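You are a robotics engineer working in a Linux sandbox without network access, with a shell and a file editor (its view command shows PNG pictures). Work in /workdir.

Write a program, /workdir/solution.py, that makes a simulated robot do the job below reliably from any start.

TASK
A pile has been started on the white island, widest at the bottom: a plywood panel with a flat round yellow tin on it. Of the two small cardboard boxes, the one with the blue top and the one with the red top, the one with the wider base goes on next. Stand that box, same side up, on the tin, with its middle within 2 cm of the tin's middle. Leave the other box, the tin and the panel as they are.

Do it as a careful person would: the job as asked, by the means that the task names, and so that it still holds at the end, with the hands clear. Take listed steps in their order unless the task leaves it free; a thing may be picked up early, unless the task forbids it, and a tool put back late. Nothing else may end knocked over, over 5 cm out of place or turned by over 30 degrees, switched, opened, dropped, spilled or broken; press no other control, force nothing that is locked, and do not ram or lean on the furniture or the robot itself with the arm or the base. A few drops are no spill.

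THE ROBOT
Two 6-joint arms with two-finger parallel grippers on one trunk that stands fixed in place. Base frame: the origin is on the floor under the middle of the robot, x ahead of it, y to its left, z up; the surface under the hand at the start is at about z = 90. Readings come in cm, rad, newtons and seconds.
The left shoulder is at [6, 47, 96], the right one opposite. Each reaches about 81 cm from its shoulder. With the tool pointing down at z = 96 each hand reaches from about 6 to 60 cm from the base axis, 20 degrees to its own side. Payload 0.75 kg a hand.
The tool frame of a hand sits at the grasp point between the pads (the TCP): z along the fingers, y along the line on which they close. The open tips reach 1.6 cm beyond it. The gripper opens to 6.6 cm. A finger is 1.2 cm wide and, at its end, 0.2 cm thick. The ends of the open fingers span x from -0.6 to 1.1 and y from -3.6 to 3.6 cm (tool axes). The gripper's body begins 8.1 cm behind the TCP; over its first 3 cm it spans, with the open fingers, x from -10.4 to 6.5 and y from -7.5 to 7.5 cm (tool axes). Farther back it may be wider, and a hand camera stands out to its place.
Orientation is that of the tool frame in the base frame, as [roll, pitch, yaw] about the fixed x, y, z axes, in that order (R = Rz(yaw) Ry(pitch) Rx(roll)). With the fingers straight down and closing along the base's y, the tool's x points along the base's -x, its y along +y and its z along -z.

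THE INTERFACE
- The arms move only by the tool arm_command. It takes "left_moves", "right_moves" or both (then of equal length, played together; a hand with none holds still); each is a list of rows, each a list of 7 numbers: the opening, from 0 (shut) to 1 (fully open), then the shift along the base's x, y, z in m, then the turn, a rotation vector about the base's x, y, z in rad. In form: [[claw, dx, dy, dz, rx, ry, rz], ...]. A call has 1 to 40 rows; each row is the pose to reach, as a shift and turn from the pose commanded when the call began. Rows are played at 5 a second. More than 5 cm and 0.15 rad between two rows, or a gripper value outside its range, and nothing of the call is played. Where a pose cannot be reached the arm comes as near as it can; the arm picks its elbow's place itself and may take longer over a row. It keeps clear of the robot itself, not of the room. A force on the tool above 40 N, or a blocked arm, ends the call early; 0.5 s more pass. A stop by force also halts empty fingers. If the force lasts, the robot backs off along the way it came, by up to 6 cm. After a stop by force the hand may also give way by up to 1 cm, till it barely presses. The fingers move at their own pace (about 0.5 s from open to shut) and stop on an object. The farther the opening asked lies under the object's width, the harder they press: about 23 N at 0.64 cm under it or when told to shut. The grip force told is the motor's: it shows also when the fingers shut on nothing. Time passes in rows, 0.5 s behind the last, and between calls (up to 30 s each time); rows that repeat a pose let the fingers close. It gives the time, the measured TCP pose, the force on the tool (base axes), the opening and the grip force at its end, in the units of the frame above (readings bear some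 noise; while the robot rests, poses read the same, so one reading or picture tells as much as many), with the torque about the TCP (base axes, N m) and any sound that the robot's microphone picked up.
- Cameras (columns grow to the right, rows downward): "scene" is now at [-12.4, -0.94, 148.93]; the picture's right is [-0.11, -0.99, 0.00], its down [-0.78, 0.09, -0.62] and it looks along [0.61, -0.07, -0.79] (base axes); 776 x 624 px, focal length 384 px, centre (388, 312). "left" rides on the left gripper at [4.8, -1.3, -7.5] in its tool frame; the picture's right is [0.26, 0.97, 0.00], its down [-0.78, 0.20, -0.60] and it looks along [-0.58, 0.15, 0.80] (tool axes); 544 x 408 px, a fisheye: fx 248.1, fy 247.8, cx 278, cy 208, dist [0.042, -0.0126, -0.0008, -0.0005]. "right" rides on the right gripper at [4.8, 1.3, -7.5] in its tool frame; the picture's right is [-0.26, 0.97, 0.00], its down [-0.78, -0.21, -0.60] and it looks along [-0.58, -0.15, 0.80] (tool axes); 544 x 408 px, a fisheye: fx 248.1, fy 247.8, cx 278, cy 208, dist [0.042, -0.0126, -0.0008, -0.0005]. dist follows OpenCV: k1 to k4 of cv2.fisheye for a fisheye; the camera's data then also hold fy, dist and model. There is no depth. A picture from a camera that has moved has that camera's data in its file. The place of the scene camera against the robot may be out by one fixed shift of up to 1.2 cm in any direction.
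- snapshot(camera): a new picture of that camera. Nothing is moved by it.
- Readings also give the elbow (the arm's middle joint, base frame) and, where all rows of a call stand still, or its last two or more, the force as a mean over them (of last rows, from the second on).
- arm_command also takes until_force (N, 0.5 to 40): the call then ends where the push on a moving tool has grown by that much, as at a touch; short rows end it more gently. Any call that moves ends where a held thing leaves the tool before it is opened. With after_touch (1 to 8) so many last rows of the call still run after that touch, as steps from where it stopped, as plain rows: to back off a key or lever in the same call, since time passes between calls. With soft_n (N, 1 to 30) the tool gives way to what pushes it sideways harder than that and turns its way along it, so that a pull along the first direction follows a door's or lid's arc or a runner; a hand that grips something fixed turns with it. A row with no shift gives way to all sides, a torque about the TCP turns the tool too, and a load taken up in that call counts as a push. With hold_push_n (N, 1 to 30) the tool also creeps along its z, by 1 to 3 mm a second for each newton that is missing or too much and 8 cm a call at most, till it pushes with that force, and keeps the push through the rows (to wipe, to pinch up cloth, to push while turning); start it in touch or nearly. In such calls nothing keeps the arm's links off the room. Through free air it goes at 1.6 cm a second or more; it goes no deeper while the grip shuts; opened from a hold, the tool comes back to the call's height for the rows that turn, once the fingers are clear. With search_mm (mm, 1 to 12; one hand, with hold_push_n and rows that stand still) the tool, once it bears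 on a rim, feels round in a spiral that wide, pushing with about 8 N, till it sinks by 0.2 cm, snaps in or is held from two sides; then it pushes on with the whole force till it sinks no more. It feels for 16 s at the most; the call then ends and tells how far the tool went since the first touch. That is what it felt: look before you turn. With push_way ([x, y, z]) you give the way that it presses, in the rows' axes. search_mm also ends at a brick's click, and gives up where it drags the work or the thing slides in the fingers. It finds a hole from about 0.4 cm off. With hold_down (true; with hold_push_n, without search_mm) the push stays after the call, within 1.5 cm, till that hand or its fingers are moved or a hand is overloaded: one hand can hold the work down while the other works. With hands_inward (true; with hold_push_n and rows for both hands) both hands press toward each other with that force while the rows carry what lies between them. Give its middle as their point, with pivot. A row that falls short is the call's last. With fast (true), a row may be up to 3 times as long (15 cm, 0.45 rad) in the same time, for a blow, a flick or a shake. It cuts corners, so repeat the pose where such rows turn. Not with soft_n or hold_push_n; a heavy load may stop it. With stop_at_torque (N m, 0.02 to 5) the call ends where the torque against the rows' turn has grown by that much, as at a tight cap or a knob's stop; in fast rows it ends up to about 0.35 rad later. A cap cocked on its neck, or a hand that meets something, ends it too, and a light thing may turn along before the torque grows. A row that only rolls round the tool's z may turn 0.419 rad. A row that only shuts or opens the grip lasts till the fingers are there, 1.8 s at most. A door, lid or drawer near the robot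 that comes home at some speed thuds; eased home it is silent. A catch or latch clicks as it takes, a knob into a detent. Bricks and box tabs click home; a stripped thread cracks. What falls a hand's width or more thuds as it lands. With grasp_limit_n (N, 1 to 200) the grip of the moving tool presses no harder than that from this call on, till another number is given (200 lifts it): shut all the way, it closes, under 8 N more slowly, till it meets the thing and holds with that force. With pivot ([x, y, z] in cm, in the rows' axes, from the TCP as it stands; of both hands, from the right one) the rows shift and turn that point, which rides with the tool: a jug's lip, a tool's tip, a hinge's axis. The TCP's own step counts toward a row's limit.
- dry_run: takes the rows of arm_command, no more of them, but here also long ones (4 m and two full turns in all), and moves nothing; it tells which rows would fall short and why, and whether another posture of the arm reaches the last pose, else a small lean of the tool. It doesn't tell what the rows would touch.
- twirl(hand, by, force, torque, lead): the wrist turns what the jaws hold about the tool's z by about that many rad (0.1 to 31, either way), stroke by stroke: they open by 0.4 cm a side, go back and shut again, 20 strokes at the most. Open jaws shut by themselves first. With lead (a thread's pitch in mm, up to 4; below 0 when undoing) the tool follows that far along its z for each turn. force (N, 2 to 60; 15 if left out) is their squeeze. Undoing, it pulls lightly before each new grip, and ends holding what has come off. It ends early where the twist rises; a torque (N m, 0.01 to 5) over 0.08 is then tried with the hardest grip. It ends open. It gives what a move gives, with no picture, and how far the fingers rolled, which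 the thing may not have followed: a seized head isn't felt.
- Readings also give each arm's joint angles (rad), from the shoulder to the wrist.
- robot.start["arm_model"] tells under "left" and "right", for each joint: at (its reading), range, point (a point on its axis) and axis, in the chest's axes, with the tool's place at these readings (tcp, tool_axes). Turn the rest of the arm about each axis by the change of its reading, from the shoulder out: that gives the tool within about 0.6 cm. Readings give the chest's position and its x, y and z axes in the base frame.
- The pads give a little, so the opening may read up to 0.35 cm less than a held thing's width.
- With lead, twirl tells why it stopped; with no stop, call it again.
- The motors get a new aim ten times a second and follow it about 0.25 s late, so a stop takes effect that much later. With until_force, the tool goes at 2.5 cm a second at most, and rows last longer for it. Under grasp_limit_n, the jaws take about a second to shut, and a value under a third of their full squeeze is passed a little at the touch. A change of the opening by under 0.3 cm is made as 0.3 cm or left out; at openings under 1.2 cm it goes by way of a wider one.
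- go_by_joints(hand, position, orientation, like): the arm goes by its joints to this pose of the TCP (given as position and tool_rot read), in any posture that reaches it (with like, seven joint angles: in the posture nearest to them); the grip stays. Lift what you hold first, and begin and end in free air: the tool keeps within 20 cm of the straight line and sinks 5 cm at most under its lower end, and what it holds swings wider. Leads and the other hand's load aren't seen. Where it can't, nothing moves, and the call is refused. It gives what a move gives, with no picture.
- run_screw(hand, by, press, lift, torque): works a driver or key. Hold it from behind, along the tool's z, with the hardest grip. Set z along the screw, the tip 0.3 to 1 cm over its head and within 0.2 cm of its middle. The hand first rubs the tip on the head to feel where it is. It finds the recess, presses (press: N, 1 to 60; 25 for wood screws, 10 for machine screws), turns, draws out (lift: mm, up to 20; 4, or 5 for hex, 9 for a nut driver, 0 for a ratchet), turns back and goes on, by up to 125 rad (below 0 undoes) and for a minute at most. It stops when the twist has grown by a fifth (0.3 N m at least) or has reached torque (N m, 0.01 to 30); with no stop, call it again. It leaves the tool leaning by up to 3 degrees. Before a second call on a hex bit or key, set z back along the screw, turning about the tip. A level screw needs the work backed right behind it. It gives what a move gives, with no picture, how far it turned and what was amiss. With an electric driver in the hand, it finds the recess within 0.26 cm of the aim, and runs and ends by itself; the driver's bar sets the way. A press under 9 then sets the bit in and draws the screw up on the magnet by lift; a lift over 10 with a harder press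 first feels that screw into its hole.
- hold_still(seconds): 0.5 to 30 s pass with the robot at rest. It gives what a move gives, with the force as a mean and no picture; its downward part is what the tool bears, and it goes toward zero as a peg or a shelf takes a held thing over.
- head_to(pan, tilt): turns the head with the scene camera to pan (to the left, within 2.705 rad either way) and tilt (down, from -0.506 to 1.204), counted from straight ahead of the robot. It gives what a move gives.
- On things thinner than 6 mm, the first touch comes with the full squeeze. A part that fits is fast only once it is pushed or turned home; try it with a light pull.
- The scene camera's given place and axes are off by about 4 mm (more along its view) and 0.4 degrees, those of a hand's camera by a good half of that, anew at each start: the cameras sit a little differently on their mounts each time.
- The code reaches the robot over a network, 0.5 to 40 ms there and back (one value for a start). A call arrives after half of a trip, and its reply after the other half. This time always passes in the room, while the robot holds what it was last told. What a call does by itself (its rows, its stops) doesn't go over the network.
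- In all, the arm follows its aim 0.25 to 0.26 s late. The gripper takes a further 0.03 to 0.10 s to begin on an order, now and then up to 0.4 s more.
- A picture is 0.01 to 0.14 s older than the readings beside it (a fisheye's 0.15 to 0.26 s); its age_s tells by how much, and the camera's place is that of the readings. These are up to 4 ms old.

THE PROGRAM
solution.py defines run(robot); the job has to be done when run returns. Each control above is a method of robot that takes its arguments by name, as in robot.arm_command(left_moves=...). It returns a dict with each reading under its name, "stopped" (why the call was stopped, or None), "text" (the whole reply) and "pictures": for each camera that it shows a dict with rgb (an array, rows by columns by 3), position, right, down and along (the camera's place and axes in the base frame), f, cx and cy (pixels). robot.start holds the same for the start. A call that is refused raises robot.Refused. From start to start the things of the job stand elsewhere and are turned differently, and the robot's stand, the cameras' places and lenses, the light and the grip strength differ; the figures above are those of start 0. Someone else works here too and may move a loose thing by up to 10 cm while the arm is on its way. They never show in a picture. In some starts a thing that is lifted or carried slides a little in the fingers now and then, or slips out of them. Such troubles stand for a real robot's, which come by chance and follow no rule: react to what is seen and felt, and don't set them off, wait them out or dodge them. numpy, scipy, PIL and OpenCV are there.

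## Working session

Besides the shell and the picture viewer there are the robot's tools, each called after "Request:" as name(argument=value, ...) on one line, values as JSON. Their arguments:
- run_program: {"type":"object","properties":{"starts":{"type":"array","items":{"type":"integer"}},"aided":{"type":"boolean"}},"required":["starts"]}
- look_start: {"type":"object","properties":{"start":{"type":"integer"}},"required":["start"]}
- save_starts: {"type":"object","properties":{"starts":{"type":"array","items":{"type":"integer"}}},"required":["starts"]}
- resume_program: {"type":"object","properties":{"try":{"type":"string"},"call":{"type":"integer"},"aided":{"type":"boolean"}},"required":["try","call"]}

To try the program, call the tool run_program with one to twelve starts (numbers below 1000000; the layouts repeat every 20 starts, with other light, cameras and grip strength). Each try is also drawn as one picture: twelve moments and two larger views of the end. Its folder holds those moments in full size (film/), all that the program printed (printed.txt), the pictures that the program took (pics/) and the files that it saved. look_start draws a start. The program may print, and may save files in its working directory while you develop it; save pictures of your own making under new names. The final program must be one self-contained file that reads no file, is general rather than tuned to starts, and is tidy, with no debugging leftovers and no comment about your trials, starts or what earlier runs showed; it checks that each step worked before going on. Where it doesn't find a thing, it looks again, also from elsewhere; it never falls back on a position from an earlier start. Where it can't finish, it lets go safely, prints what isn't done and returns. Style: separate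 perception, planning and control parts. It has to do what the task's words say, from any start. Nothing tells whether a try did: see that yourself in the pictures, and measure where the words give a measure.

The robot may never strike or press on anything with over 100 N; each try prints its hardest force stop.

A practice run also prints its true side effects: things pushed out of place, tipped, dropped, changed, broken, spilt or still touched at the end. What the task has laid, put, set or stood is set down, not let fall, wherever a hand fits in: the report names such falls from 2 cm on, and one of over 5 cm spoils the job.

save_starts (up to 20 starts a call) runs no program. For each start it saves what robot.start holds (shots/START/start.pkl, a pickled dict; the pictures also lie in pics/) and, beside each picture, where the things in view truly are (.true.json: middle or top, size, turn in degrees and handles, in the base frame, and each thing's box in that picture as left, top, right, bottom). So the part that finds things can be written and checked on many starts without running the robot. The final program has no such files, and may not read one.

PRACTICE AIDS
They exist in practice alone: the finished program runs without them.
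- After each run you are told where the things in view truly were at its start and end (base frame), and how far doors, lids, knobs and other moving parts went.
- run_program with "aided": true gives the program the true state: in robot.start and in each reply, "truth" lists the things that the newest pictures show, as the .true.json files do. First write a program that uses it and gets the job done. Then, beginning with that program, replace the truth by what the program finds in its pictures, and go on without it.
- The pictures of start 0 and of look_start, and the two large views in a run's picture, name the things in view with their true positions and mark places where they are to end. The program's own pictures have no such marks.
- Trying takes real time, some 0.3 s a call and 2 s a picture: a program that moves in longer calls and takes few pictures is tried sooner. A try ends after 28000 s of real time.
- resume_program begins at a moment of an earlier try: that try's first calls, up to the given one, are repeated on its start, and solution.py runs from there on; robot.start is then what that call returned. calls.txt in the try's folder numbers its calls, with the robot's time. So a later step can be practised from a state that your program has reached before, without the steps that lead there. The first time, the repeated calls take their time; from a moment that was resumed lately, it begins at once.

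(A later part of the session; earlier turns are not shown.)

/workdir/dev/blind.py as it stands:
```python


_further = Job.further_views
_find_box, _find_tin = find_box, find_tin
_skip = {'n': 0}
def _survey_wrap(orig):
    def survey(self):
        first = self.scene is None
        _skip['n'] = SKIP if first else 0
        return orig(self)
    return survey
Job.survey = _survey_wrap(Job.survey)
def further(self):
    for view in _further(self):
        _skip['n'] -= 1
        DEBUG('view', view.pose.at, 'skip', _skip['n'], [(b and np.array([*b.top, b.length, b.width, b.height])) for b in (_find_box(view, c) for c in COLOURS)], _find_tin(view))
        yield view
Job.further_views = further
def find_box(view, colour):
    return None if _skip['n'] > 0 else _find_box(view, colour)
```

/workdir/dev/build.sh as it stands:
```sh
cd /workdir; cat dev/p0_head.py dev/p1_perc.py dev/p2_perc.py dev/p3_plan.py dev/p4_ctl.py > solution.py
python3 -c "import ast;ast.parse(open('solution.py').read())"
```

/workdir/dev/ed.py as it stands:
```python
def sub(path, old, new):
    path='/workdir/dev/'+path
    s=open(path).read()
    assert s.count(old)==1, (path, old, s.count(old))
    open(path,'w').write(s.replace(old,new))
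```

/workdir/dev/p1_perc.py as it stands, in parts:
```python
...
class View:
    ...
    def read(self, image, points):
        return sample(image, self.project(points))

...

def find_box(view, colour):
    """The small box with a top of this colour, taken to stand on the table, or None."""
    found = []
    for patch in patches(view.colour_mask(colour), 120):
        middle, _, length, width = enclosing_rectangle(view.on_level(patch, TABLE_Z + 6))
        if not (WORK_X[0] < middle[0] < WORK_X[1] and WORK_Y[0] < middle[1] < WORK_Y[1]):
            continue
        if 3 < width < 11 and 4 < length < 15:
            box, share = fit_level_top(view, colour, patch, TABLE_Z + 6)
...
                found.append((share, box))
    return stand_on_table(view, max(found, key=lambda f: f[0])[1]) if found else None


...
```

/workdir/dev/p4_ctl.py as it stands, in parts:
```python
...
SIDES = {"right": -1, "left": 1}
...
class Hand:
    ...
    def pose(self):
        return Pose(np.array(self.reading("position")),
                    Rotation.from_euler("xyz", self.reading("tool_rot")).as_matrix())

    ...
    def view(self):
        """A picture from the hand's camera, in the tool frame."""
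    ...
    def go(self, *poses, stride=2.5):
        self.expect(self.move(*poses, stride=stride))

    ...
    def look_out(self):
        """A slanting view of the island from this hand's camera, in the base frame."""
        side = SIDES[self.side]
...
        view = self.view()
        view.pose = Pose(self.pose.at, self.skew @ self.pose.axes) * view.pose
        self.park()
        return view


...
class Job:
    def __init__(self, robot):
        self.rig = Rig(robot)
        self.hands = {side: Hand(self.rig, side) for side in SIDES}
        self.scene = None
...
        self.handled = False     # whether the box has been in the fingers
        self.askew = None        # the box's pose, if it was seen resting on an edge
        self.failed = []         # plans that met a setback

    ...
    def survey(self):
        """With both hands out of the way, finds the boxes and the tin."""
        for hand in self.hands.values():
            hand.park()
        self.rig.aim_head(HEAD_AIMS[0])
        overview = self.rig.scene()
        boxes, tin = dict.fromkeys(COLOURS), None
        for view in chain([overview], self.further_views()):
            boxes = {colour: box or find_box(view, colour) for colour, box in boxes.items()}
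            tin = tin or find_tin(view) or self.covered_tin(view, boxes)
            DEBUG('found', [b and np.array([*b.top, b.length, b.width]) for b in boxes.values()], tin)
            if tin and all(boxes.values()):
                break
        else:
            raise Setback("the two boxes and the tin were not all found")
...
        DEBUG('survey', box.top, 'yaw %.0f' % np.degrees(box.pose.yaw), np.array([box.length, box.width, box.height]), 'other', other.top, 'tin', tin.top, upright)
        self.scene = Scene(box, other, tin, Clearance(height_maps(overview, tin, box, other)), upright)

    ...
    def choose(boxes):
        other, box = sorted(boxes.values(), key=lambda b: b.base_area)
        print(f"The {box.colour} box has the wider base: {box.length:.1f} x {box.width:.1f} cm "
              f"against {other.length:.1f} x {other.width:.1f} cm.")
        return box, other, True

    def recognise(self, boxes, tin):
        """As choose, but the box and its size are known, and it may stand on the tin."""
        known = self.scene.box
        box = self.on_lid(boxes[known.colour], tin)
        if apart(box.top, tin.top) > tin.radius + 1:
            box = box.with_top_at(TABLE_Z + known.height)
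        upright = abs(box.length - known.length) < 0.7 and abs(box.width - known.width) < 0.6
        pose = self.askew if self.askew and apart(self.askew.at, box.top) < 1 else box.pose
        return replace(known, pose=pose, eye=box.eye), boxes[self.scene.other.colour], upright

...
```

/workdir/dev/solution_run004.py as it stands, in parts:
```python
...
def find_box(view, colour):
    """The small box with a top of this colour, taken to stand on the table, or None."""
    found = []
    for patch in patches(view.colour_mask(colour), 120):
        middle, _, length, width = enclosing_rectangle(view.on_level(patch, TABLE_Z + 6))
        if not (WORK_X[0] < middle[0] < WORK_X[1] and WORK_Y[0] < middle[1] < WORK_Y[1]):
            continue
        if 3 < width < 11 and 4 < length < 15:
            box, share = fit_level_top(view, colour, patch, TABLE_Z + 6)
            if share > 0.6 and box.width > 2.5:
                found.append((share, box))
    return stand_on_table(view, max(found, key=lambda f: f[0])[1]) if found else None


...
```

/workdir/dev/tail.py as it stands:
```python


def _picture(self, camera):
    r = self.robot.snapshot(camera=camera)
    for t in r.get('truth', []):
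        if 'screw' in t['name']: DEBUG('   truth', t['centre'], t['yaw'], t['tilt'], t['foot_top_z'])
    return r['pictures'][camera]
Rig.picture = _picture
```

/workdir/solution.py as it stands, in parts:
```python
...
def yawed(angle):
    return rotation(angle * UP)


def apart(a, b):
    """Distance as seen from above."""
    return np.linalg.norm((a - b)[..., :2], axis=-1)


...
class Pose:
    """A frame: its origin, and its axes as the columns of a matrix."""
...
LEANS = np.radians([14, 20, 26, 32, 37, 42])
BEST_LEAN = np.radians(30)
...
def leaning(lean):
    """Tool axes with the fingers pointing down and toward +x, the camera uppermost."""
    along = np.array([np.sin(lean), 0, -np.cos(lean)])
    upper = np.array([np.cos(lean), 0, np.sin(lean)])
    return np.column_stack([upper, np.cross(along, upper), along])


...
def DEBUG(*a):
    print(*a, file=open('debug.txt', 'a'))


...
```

View /workdir/runs/017_start208/film.png

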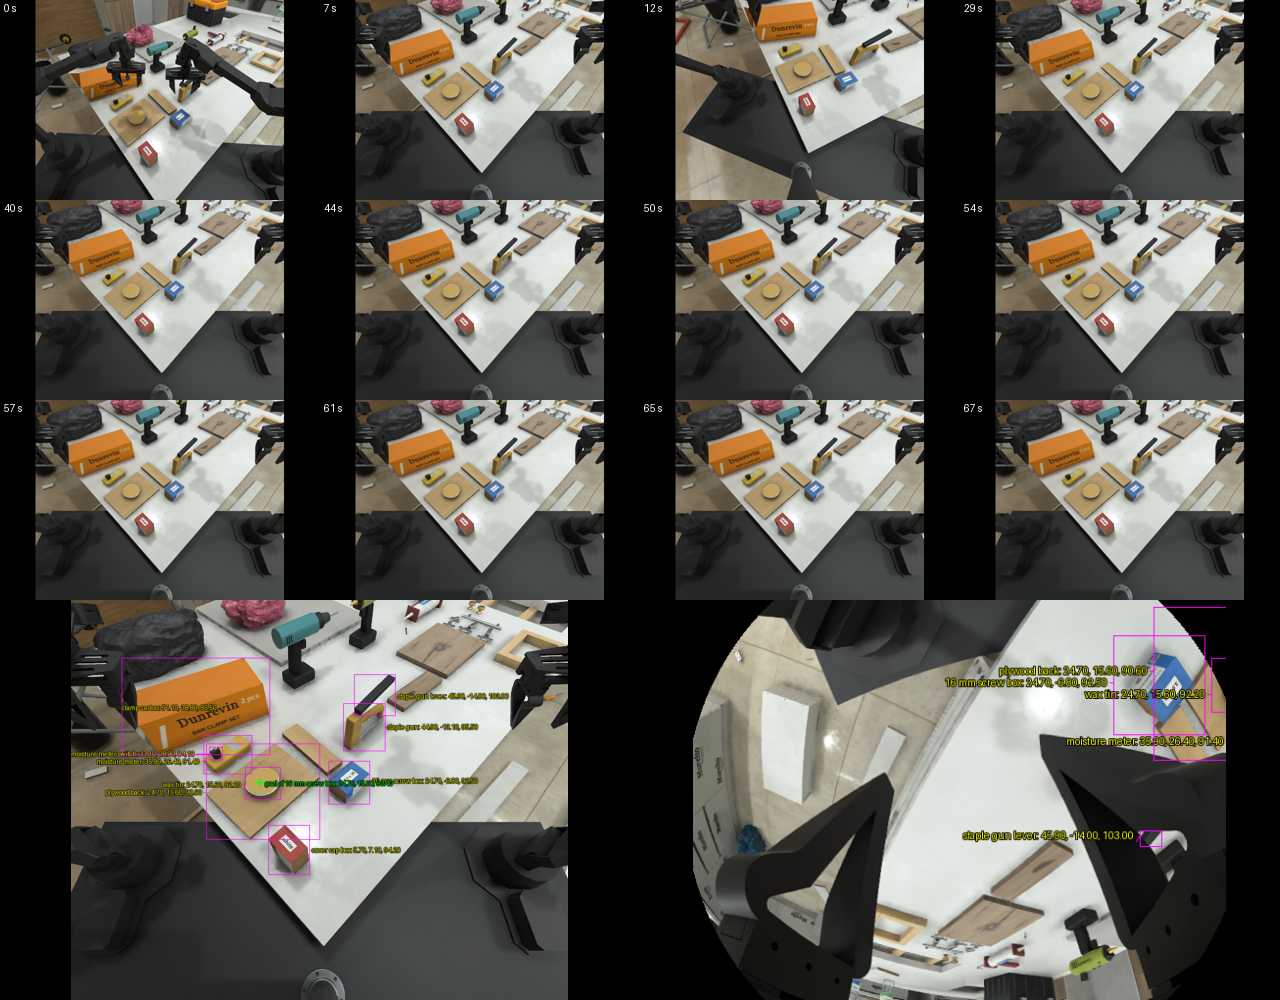

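```bash
cd /workdir/dev && grep -n "hold.bite\|ATTEMPTS =" p4_ctl.py && python3 - <<'E'
from ed import sub
sub('p4_ctl.py', """        \"\"\"A view down on the island from this hand's camera, in the base frame.\"\"\"
        side = SIDES[self.side]
        self.go(Pose(np.array([20, 8 * side, 116]), yawed(-0.75 * np.pi * side) @ leaning(BEST_LEAN)))
""", """        \"\"\"A slanting view of the island from this hand's camera, in the base frame.\"\"\"
        side = SIDES[self.side]
        self.go(Pose(np.array([25, 21 * side, 117]), yawed(-0.7 * np.pi * side) @ leaning(LEANS[-1])))
""")
sub('p4_ctl.py', """        self.handled = False     # whether the box has been in the fingers
""", """        self.sized = False       # whether the scene camera has measured the boxes
        self.handled = False     # whether the box has been in the fingers
""")
sub('p4_ctl.py', """        box, other, upright = self.recognise(boxes, tin) if self.scene else self.choose(boxes)
""", """        box, other, upright = self.recognise(boxes, tin) if self.sized or self.handled else self.choose(boxes)
        self.sized |= all(apart(found.eye, overview.pose.at) < 10 for found in boxes.values())
""")
sub('p2_perc.py' if 'def find_box' in open('p2_perc.py').read() else 'p1_perc.py', """            if share > 0.6 and box.width > 2.5:
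""", """            sides_show = apart(box.top, view.pose.at) > 7
            if share > 0.6 and box.width > 2.5 and sides_show:
""")
E
cd /workdir; sh dev/build.sh && cat dev/tail.py dev/blind.py >> solution.py && echo "SKIP=3" >> solution.py
```

```text
17:ATTEMPTS = 14
407:            if far and hold.bite < LEAST_BITE:
```

Request:
run_program(starts=[200,203,208,211], aided=true)

```text
start 200: the program ran to its end; ended at 75 s after 62 calls; force stops 0; side effects: none; picture: runs/018_start200/film.png
truly, at the start (base frame, cm): 16 mm screw box middle [15.0, -11.7, 92.5], turned -45.0 degrees; wax tin middle [24.7, 8.5, 92.2], turned -135.0 degrees; staple gun lever middle [45.9, -21.0, 103.0], turned to -0.0 degrees (shut 0.0, open 22.0); plywood back middle [24.7, 8.5, 90.6], turned -43.0 degrees; staple gun middle [44.9, -20.1, 95.5], turned -132.0 degrees; moisture meter switch middle [33.1, 21.8, 94.1], turned to 0.0 degrees (shut 0.0, open 90.0); plywood cleat middle [37.8, -3.9, 90.9], turned -138.0 degrees; moisture meter middle [35.9, 19.3, 91.4], turned -132.0 degrees; cover cap box middle [5.7, 0.0, 94.2], turned -135.0 degrees; clamp carton middle [51.1, 31.8, 95.5], turned -60.0 degrees; oak rail middle [64.0, -39.2, 90.9], turned -47.0 degrees
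truly, at the end (base frame, cm): 16 mm screw box middle [24.5, 8.8, 95.6], turned -89.0 degrees; wax tin middle [24.7, 8.5, 92.2], turned -135.0 degrees; moisture meter switch middle [33.1, 21.8, 94.1], turned to 0.0 degrees (shut 0.0, open 90.0); staple gun lever middle [45.9, -21.0, 103.0], turned to -0.0 degrees (shut 0.0, open 22.0); moisture meter middle [35.9, 19.3, 91.4], turned -132.0 degrees; staple gun middle [44.9, -20.1, 95.5], turned -132.0 degrees; plywood back middle [24.7, 8.5, 90.6], turned -43.0 degrees; clamp carton middle [51.1, 31.8, 95.5], turned -60.0 degrees; cover cap box middle [5.7, 0.0, 94.2], turned -135.0 degrees; plywood cleat middle [37.8, -3.9, 90.9], turned -138.0 degrees
truly, parts that move: staple gun lever turns from 0 (shut) to 22 (open) degrees: -0 at the start, -0 to -0 on the way, -0 at the end; moisture meter switch turns from 0 (shut) to 90 (open) degrees: 0 at the start, 0 to 0 on the way, 0 at the end
The blue box has the wider base: 8.0 x 5.8 cm against 6.6 x 4.3 cm.
Setback: something has been moved.
The blue box has the wider base: 8.5 x 6.1 cm against 7.0 x 4.6 cm.
Done: the box stands on the tin, 0.4 cm from its middle.

start 203: the program ran to its end; ended at 592 s after 541 calls; force stops 0; side effects: none; picture: runs/018_start203/film.png
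truly, at the start (base frame, cm): 16 mm screw box middle [6.9, -12.1, 92.5], turned -45.0 degrees; wax tin middle [28.3, 12.0, 92.2], turned -135.0 degrees; plywood back middle [28.3, 12.0, 90.6], turned -43.0 degrees; moisture meter switch middle [36.7, 25.3, 94.1], turned to 0.0 degrees (shut 0.0, open 90.0); staple gun lever middle [49.4, -17.5, 103.0], turned to -0.0 degrees (shut 0.0, open 22.0); moisture meter middle [39.4, 22.8, 91.4], turned -132.0 degrees; cover cap box middle [9.2, 3.5, 94.2], turned -135.0 degrees; staple gun middle [48.4, -16.6, 95.5], turned -132.0 degrees; plywood cleat middle [41.4, -0.4, 90.9], turned -138.0 degrees; clamp carton middle [54.6, 35.3, 95.5], turned -60.0 degrees
truly, at the end (base frame, cm): 16 mm screw box middle [29.4, 11.9, 95.6], turned -133.0 degrees; wax tin middle [28.5, 11.7, 92.2], turned -134.0 degrees; moisture meter switch middle [36.7, 25.3, 94.1], turned to 0.0 degrees (shut 0.0, open 90.0); moisture meter middle [39.4, 22.8, 91.4], turned -132.0 degrees; plywood back middle [28.3, 12.0, 90.6], turned -43.0 degrees; staple gun lever middle [49.4, -17.5, 103.0], turned to -0.0 degrees (shut 0.0, open 22.0); clamp carton middle [54.6, 35.3, 95.5], turned -60.0 degrees; cover cap box middle [9.2, 3.5, 94.2], turned -135.0 degrees; staple gun middle [48.4, -16.6, 95.5], turned -132.0 degrees
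truly, parts that move: moisture meter switch turns from 0 (shut) to 90 (open) degrees: 0 at the start, 0 to 0 on the way, 0 at the end; staple gun lever turns from 0 (shut) to 22 (open) degrees: -0 at the start, -0 to -0 on the way, -0 at the end
The blue box has the wider base: 7.4 x 5.6 cm against 6.3 x 3.9 cm.
Not done: the wider box does not stand in the middle of the tin.

start 208: the program ran to its end; ended at 110 s after 66 calls; force stops 0; side effects: none; picture: runs/018_start208/film.png
truly, at the start (base frame, cm): 16 mm screw box middle [24.7, -6.8, 92.5], turned -45.0 degrees; wax tin middle [24.7, 15.6, 92.2], turned -135.0 degrees; moisture meter switch middle [33.1, 28.9, 94.1], turned to 0.0 degrees (shut 0.0, open 90.0); staple gun lever middle [45.9, -14.0, 103.0], turned to -0.0 degrees (shut 0.0, open 22.0); plywood back middle [24.7, 15.6, 90.6], turned -43.0 degrees; moisture meter middle [35.9, 26.4, 91.4], turned -132.0 degrees; staple gun middle [44.9, -13.1, 95.5], turned -132.0 degrees; plywood cleat middle [37.8, 3.2, 90.9], turned -138.0 degrees; cover cap box middle [5.7, 7.1, 94.2], turned -135.0 degrees; clamp carton middle [51.1, 38.8, 95.5], turned -60.0 degrees; cordless drill middle [72.1, 7.0, 99.6], turned 41.0 degrees; drill trigger middle [72.8, 6.2, 101.8], slid to -0.0 (shut 0.0, open 1.2)
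truly, at the end (base frame, cm): 16 mm screw box middle [24.3, 15.1, 95.6], turned -15.0 degrees; wax tin middle [24.8, 15.5, 92.2], turned -135.0 degrees; moisture meter switch middle [33.1, 28.9, 94.1], turned to 0.0 degrees (shut 0.0, open 90.0); moisture meter middle [35.9, 26.4, 91.4], turned -132.0 degrees; plywood back middle [24.7, 15.6, 90.6], turned -43.0 degrees; staple gun lever middle [45.9, -14.0, 103.0], turned to -0.0 degrees (shut 0.0, open 22.0); clamp carton middle [51.1, 38.8, 95.5], turned -60.0 degrees; cover cap box middle [5.7, 7.1, 94.2], turned -135.0 degrees; staple gun middle [44.9, -13.1, 95.5], turned -132.0 degrees
truly, parts that move: moisture meter switch turns from 0 (shut) to 90 (open) degrees: 0 at the start, 0 to 0 on the way, 0 at the end; staple gun lever turns from 0 (shut) to 22 (open) degrees: -0 at the start, -0 to -0 on the way, -0 at the end; drill trigger slides from 0 (shut) to 12 (open) mm: -0 at the start, -0 to -0 on the way, -0 at the end
The blue box has the wider base: 9.3 x 6.6 cm against 7.9 x 4.8 cm.
Setback: something has been moved.
The blue box has the wider base: 8.6 x 6.1 cm against 7.1 x 4.6 cm.
Done: the box stands on the tin, 0.6 cm from its middle.

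start 211: the program ran to its end; ended at 133 s after 102 calls; force stops 0; side effects: none; picture: runs/018_start211/film.png
truly, at the start (base frame, cm): 16 mm screw box middle [13.6, -17.3, 92.5], turned -45.0 degrees; wax tin middle [31.8, 8.5, 92.2], turned -135.0 degrees; plywood back middle [31.8, 8.5, 90.6], turned -43.0 degrees; staple gun lever middle [52.9, -21.0, 103.0], turned to -0.0 degrees (shut 0.0, open 22.0); cover cap box middle [12.7, 0.0, 94.2], turned -135.0 degrees; staple gun middle [51.9, -20.1, 95.5], turned -132.0 degrees; moisture meter switch middle [40.2, 21.8, 94.1], turned to 0.0 degrees (shut 0.0, open 90.0); plywood cleat middle [44.9, -3.9, 90.9], turned -138.0 degrees; moisture meter middle [43.0, 19.3, 91.4], turned -132.0 degrees; clamp carton middle [58.1, 31.8, 95.5], turned -60.0 degrees
truly, at the end (base frame, cm): 16 mm screw box middle [31.8, 8.7, 95.6], turned -95.0 degrees; wax tin middle [31.8, 8.5, 92.2], turned -135.0 degrees; moisture meter switch middle [40.2, 21.8, 94.1], turned to 0.0 degrees (shut 0.0, open 90.0); moisture meter middle [43.0, 19.3, 91.4], turned -132.0 degrees; staple gun lever middle [52.9, -21.0, 103.0], turned to -0.0 degrees (shut 0.0, open 22.0); plywood back middle [31.8, 8.5, 90.6], turned -43.0 degrees; staple gun middle [51.9, -20.1, 95.5], turned -132.0 degrees; cover cap box middle [12.7, 0.0, 94.2], turned -135.0 degrees
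truly, parts that move: staple gun lever turns from 0 (shut) to 22 (open) degrees: -0 at the start, -0 to -0 on the way, -0 at the end; moisture meter switch turns from 0 (shut) to 90 (open) degrees: 0 at the start, 0 to 0 on the way, 0 at the end
The blue box has the wider base: 8.3 x 5.9 cm against 6.8 x 4.5 cm.
Setback: something has been moved.
The blue box has the wider base: 8.6 x 6.1 cm against 7.2 x 4.6 cm.
Setback: the box slipped out of the fingers.
Setback: the box is not where it was seen.
Done: the box stands on the tin, 0.3 cm from its middle.
```

```bash
cd /workdir && grep '^found\|^survey\|SETBACK' runs/018_start203/debug.txt | cut -c1-230 | head -10; echo; grep -v '^move\|^view' runs/018_start211/debug.txt | cut -c1-200 | uniq | sed -n 20,62p
```

```text
found [None, None] Tin(top=array([29.33, 12.55, 93.2 ]), radius=np.float64(3.954046710422997))
found [None, None] Tin(top=array([29.33, 12.55, 93.2 ]), radius=np.float64(3.954046710422997))
found [None, None] Tin(top=array([29.33, 12.55, 93.2 ]), radius=np.float64(3.954046710422997))
found [array([  9.18, -13.34,  95.2 ,   7.4 ,   5.58]), array([12.18,  0.5 , 98.3 ,  6.26,  3.94])] Tin(top=array([29.33, 12.55, 93.2 ]), radius=np.float64(3.954046710422997))
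survey [  9.18 -13.34  95.2 ] yaw 132 [7.4  5.58 5.2 ] other [12.18  0.5  98.3 ] tin [29.33 12.55 93.2 ] True
found [array([ 27.17,  11.56, 100.5 ,   7.92,   5.45]), array([10.3 ,  3.95, 98.  ,  7.07,  4.5 ])] Tin(top=array([29.33, 12.55, 93.2 ]), radius=np.float64(3.954046710422997))
survey [28.96 12.08 98.4 ] yaw 88 [7.4  5.58 5.2 ] other [10.3   3.95 98.  ] tin [29.33 12.55 93.2 ] False
found [array([31.15, 13.56, 96.5 ,  8.68,  5.92]), array([10.3 ,  3.95, 98.  ,  7.08,  4.48])] Tin(top=array([29.22, 12.49, 93.2 ]), radius=np.float64(3.9603880104522133))
survey [29.51 13.06 98.4 ] yaw 84 [7.4  5.58 5.2 ] other [10.3   3.95 98.  ] tin [29.22 12.49 93.2 ] False
found [array([ 27.89,  12.56, 100.1 ,   8.08,   5.51]), array([10.3 ,  3.95, 98.  ,  7.07,  4.48])] Tin(top=array([29.2 , 12.43, 93.2 ]), radius=np.float64(3.965508862534125))

   truth [13.6, -17.3, 92.5] -45.0 0 [90.0, 95.0]
sight 0.45 -0.35 13.33 [ 2.09  1.91 -3.86] box by arm [ 13.73 -18.54  94.52] skew [-2.07  0.56  0.  ]
   truth [13.6, -17.3, 92.5] -45.0 0 [90.0, 95.0]
sight -0.40 0.45 6.92 [-2.6  -0.43 -0.7 ] box by arm [ 13.76 -17.92  94.56] skew [ 0.02 -1.08  0.  ]
   truth [13.6, -17.3, 92.5] -45.0 0 [90.0, 95.0]
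sight -0.11 0.07 4.05 [0.71 0.43 0.11] box by arm [ 13.66 -17.96  94.64] skew [-0.7  -0.67  0.  ]
   truth [13.6, -17.3, 92.5] -45.0 0 [90.0, 95.0]
sight -0.02 -0.02 2.44 [0.42 0.62 0.27] box by arm [ 13.64 -17.93  94.67] skew [-1.31 -0.99  0.  ]
   truth [13.6, -17.3, 92.5] -45.0 0 [90.0, 95.0]
sight -0.14 0.07 0.99 [ 0.18 -0.33 -0.04] box by arm [ 13.57 -17.82  94.75] skew [-1.09 -0.6   0.  ]
   truth [13.6, -17.3, 92.5] -45.0 0 [90.0, 95.0]
sight 0.04 -0.03 -0.13 [-0.35 -2.66 -0.42] box by arm [ 13.55 -17.8   94.89] skew [0.51 0.93 0.  ]
   truth [13.6, -17.3, 92.5] -45.0 0 [90.0, 95.0]
SETBACK the box slipped out of the fingers
   truth [13.6, -17.3, 92.5] -48.0 0 [90.0, 95.0]
found [array([ 13.75, -17.86,  95.1 ,   8.56,   6.09]), array([13.17, -0.29, 98.2 ,  7.16,  4.61])] Tin(top=array([32.42,  8.38, 93.2 ]), radius=np.float64(4.067376091589766))
survey [ 13.75 -17.86  95.1 ] yaw 132 [8.57 6.07 5.1 ] other [13.17 -0.29 98.2 ] tin [32.42  8.38 93.2 ] True
plan right [132.03  37.    87.03] cost 13.3 z 98.9
   truth [13.6, -17.3, 92.5] -48.0 0 [90.0, 95.0]
unmoved [0.01 0.02 0.01]
   truth [13.6, -17.3, 92.5] -48.0 0 [90.0, 95.0]
sight 0.56 -0.35 13.34 [ 2.27  2.67 -3.88] box by arm [ 13.75 -18.69  94.51] skew [-2.41  0.36  0.  ]
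   truth [13.6, -17.3, 92.5] -48.0 0 [90.0, 95.0]
sight -0.46 0.42 7.01 [-1.96 -1.27 -0.64] box by arm [ 13.59 -17.95  94.6 ] skew [-0.08 -0.26  0.  ]
   truth [22.3, -20.9, 92.5] -47.0 0 [90.0, 95.0]
sight 3.21 3.41 9.26 [ -3.5  -40.49  -1.6 ] box by arm [ 20.91 -20.51  92.98] skew [-0.08 -0.26  0.  ]
SETBACK the box is not where it was seen
   truth [22.3, -20.9, 92.5] -47.0 0 [90.0, 95.0]
found [array([ 22.6 , -21.46,  95.1 ,   8.53,   6.09]), array([13.17, -0.29, 98.2 ,  7.16,  4.62])] Tin(top=array([32.42,  8.38, 93.2 ]), radius=np.float64(4.0653751898947945))
survey [ 22.6  -21.46  95.1 ] yaw 133 [8.57 6.07 5.1 ] other [13.17 -0.29 98.2 ] tin [32.42  8.38 93.2 ] True
plan right [133.31  37.    88.31] cost 5.1 z 98.9
   truth [22.3, -20.9, 92.5] -47.0 0 [90.0, 95.0]
unmoved [0.01 0.   0.01]
   truth [22.3, -20.9, 92.5] -47.0 0 [90.0, 95.0]
sight -0.01 -0.06 13.22 [ 0.32  2.03 -4.24] box by arm [ 22.54 -21.62  94.67] skew [-0.47 -1.34  0.  ]
   truth [22.3, -20.9, 92.5] -47.0 0 [90.0, 95.0]
sight -0.29 0.03 6.78 [ 0.22 -0.42 -0.  ] box by arm [ 22.25 -21.4   94.74] skew [-0.49 -0.79  0.  ]
   truth [22.3, -20.9, 92.5] -47.0 0 [90.0, 95.0]
sight 0.01 -0.03 4.11 [ 0.4  -0.08  0.04] box by arm [ 22.24 -21.39  94.77] skew [-1.1  -0.84  0.  ]
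   truth [22.3, -20.9, 92.5] -47.0 0 [90.0, 95.0]
sight -0.02 0.17 2.59 [-0.08  0.83  0.14] box by arm [ 22.22 -21.35  94.79] skew [-1.42 -1.56  0.  ]
   truth [22.3, -20.9, 92.5] -47.0 0 [90.0, 95.0]
sight -0.08 -0.06 0.97 [ 0.18 -0.97  0.04] box by arm [ 22.17 -21.27  94.88] skew [-0.8  -0.37  0.  ]
```

```bash
cd /workdir/dev && python3 - <<'E'
from ed import sub
sub('p4_ctl.py', """        upright = abs(box.length - known.length) < 0.7 and abs(box.width - known.width) < 0.6
""", """        slack = 0.65 if self.sized else 1.5
        upright = abs(box.length - known.length) < slack and abs(box.width - known.width) < slack
""")
E
cd /workdir; sh dev/build.sh && cat dev/tail.py dev/blind.py >> solution.py && echo "SKIP=3" >> solution.py
```

```text
(no output)
```

Request:
run_program(starts=[203,205,217], aided=true)

```text
start 203: the program ran to its end; ended at 79 s after 64 calls; force stops 0; side effects: none; picture: runs/019_start203/film.png
truly, at the start (base frame, cm): 16 mm screw box middle [6.9, -12.1, 92.5], turned -45.0 degrees; wax tin middle [28.3, 12.0, 92.2], turned -135.0 degrees; plywood back middle [28.3, 12.0, 90.6], turned -43.0 degrees; moisture meter switch middle [36.7, 25.3, 94.1], turned to 0.0 degrees (shut 0.0, open 90.0); staple gun lever middle [49.4, -17.5, 103.0], turned to -0.0 degrees (shut 0.0, open 22.0); moisture meter middle [39.4, 22.8, 91.4], turned -132.0 degrees; cover cap box middle [9.2, 3.5, 94.2], turned -135.0 degrees; staple gun middle [48.4, -16.6, 95.5], turned -132.0 degrees; plywood cleat middle [41.4, -0.4, 90.9], turned -138.0 degrees; clamp carton middle [54.6, 35.3, 95.5], turned -60.0 degrees
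truly, at the end (base frame, cm): 16 mm screw box middle [28.0, 11.6, 95.6], turned -93.0 degrees; wax tin middle [28.3, 12.1, 92.2], turned -135.0 degrees; moisture meter switch middle [36.7, 25.3, 94.1], turned to 0.0 degrees (shut 0.0, open 90.0); moisture meter middle [39.4, 22.8, 91.4], turned -132.0 degrees; plywood back middle [28.3, 12.0, 90.6], turned -43.0 degrees; staple gun lever middle [49.4, -17.5, 103.0], turned to -0.0 degrees (shut 0.0, open 22.0); cover cap box middle [9.2, 3.5, 94.2], turned -135.0 degrees; clamp carton middle [54.6, 35.3, 95.5], turned -60.0 degrees; staple gun middle [48.4, -16.6, 95.5], turned -132.0 degrees
truly, parts that move: moisture meter switch turns from 0 (shut) to 90 (open) degrees: 0 at the start, 0 to 0 on the way, 0 at the end; staple gun lever turns from 0 (shut) to 22 (open) degrees: -0 at the start, -0 to -0 on the way, -0 at the end
The blue box has the wider base: 7.4 x 5.6 cm against 6.3 x 4.0 cm.
Done: the box stands on the tin, 0.7 cm from its middle.

start 205: the program ran to its end; ended at 98 s after 72 calls; force stops 0; side effects: none; picture: runs/019_start205/film.png
truly, at the start (base frame, cm): 16 mm screw box middle [13.9, -10.2, 92.5], turned -45.0 degrees; wax tin middle [31.8, 8.5, 92.2], turned -135.0 degrees; cover cap box middle [12.7, 0.0, 94.2], turned -135.0 degrees; plywood back middle [31.8, 8.5, 90.6], turned -43.0 degrees; moisture meter switch middle [40.2, 21.8, 94.1], turned to 0.0 degrees (shut 0.0, open 90.0); plywood cleat middle [44.9, -3.9, 90.9], turned -138.0 degrees; moisture meter middle [43.0, 19.3, 91.4], turned -132.0 degrees; staple gun lever middle [52.9, -21.0, 103.0], turned to -0.0 degrees (shut 0.0, open 22.0); staple gun middle [51.9, -20.1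, 95.5], turned -132.0 degrees; clamp carton middle [58.1, 31.8, 95.5], turned -60.0 degrees
truly, at the end (base frame, cm): 16 mm screw box middle [31.7, 8.6, 95.6], turned -89.0 degrees; wax tin middle [31.8, 8.5, 92.2], turned -135.0 degrees; moisture meter switch middle [40.2, 21.8, 94.1], turned to 0.0 degrees (shut 0.0, open 90.0); moisture meter middle [43.0, 19.3, 91.4], turned -132.0 degrees; staple gun lever middle [52.9, -21.0, 103.0], turned to -0.0 degrees (shut 0.0, open 22.0); plywood back middle [31.8, 8.5, 90.6], turned -43.0 degrees; staple gun middle [51.9, -20.1, 95.5], turned -132.0 degrees; cover cap box middle [12.7, 0.0, 94.2], turned -135.0 degrees; clamp carton middle [58.1, 31.8, 95.5], turned -60.0 degrees
truly, parts that move: moisture meter switch turns from 0 (shut) to 90 (open) degrees: 0 at the start, 0 to 0 on the way, 0 at the end; staple gun lever turns from 0 (shut) to 22 (open) degrees: -0 at the start, -0 to -0 on the way, -0 at the end
The blue box has the wider base: 9.2 x 6.4 cm against 7.4 x 5.2 cm.
Setback: something has been moved.
The blue box has the wider base: 8.4 x 6.0 cm against 7.0 x 4.5 cm.
Setback: the box is not where it was seen.
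Done: the box stands on the tin, 0.2 cm from its middle.

start 217: the program ran to its end; ended at 78 s after 59 calls; force stops 0; side effects: none; picture: runs/019_start217/film.png
truly, at the start (base frame, cm): 16 mm screw box middle [27.2, -6.8, 92.5], turned -45.0 degrees; wax tin middle [31.8, 8.5, 92.2], turned -135.0 degrees; moisture meter switch middle [40.2, 21.8, 94.1], turned to 0.0 degrees (shut 0.0, open 90.0); plywood back middle [31.8, 8.5, 90.6], turned -43.0 degrees; moisture meter middle [43.0, 19.3, 91.4], turned -132.0 degrees; cover cap box middle [12.7, 0.0, 94.2], turned -135.0 degrees; plywood cleat middle [44.9, -3.9, 90.9], turned -138.0 degrees; staple gun lever middle [52.9, -21.0, 103.0], turned to -0.0 degrees (shut 0.0, open 22.0); staple gun middle [51.9, -20.1, 95.5], turned -132.0 degrees; clamp carton middle [58.1, 31.8, 95.5], turned -60.0 degrees
truly, at the end (base frame, cm): 16 mm screw box middle [31.6, 8.3, 95.6], turned -90.0 degrees; wax tin middle [31.8, 8.5, 92.2], turned -135.0 degrees; moisture meter switch middle [40.2, 21.8, 94.1], turned to 0.0 degrees (shut 0.0, open 90.0); moisture meter middle [43.0, 19.3, 91.4], turned -132.0 degrees; staple gun lever middle [52.9, -21.0, 103.0], turned to -0.0 degrees (shut 0.0, open 22.0); plywood back middle [31.8, 8.5, 90.6], turned -43.0 degrees; staple gun middle [51.9, -20.1, 95.5], turned -132.0 degrees; cover cap box middle [12.7, 0.0, 94.2], turned -135.0 degrees
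truly, parts that move: moisture meter switch turns from 0 (shut) to 90 (open) degrees: 0 at the start, 0 to 0 on the way, 0 at the end; staple gun lever turns from 0 (shut) to 22 (open) degrees: -0 at the start, -0 to -0 on the way, -0 at the end
The blue box has the wider base: 8.4 x 5.9 cm against 7.0 x 4.8 cm.
Setback: something has been moved.
The blue box has the wider base: 8.6 x 6.1 cm against 7.2 x 4.6 cm.
The box slid 0.5 cm in the fingers.
Done: the box stands on the tin, 0.3 cm from its middle.
```

```bash
cd /workdir && cat > dev/final.py <<'E'
import re, ast, collections
src = ''.join(open(f'/workdir/dev/{n}.py').read() for n in ('p0_head', 'p1_perc', 'p2_perc', 'p3_plan', 'p4_ctl'))
src = re.sub(r'def DEBUG\(\*a\):\n.*\n\n\n', '', src)
src = ''.join(l for l in src.splitlines(True) if 'DEBUG' not in l)
src = src.rstrip('\n') + '\n'
tree = ast.parse(src)
open('/workdir/solution.py', 'w').write(src)
words = collections.Counter(re.findall(r'[A-Za-z_]\w*', src))
for node in ast.walk(tree):
    if isinstance(node, (ast.FunctionDef, ast.ClassDef)) and words[node.name] < 2 and not node.name.startswith('__'): print('unused def', node.name)
    if isinstance(node, ast.FunctionDef):
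        loads = {n.id for n in ast.walk(node) if isinstance(n, ast.Name) and isinstance(n.ctx, ast.Load)}
        stores = {n.id for n in ast.walk(node) if isinstance(n, ast.Name) and isinstance(n.ctx, ast.Store)} | {a.arg for a in node.args.args}
        for s in stores - loads - {'_', 'self'}: print('unused local', node.name, s)
for node in tree.body:
    if isinstance(node, ast.Assign):
        for n in ast.walk(node.targets[0]):
            if isinstance(n, ast.Name) and words[n.id] < 2: print('unused const', n.id)
    if isinstance(node, (ast.Import, ast.ImportFrom)):
        for a in node.names:
            if words[(a.asname or a.name)] < 2: print('unused import', a.name)
print(len(src.splitlines()), 'lines; longest', max(map(len, src.splitlines())), '; blank runs', len(re.findall(r'\n{4,}', src)))
E
python3 dev/final.py; grep -n "DEBUG\|truth\|open(\|trial\|start [0-9]" solution.py; grep -n "^# ---" -B3 solution.py
```

```text
unused const MAX_OPENING
1232 lines; longest 113 ; blank runs 0
231:        def misfit(trial):
232:            gaps = ((view.project(outline(trial)[0]) - edges) * normals).sum(axis=1)
233:            return np.concatenate([gaps * seen, 0.5 * (trial - guess) / spread])
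299:        trial = box.with_top_at(TABLE_Z + height)
300:        points, sides = edge_samples(trial.pose.place(rectangle(trial.length, trial.width)), 16)
108-    radius: float
109-
110-
111:# ---------------------------------------------------------------- perception
--
494-        yield heights
495-
496-
497:# ------------------------------------------------------------------ planning
--
751-            break
752-    return min(plans, key=lambda plan: plan.cost, default=None)
753-
754:# ------------------------------------------------------------------- control
```

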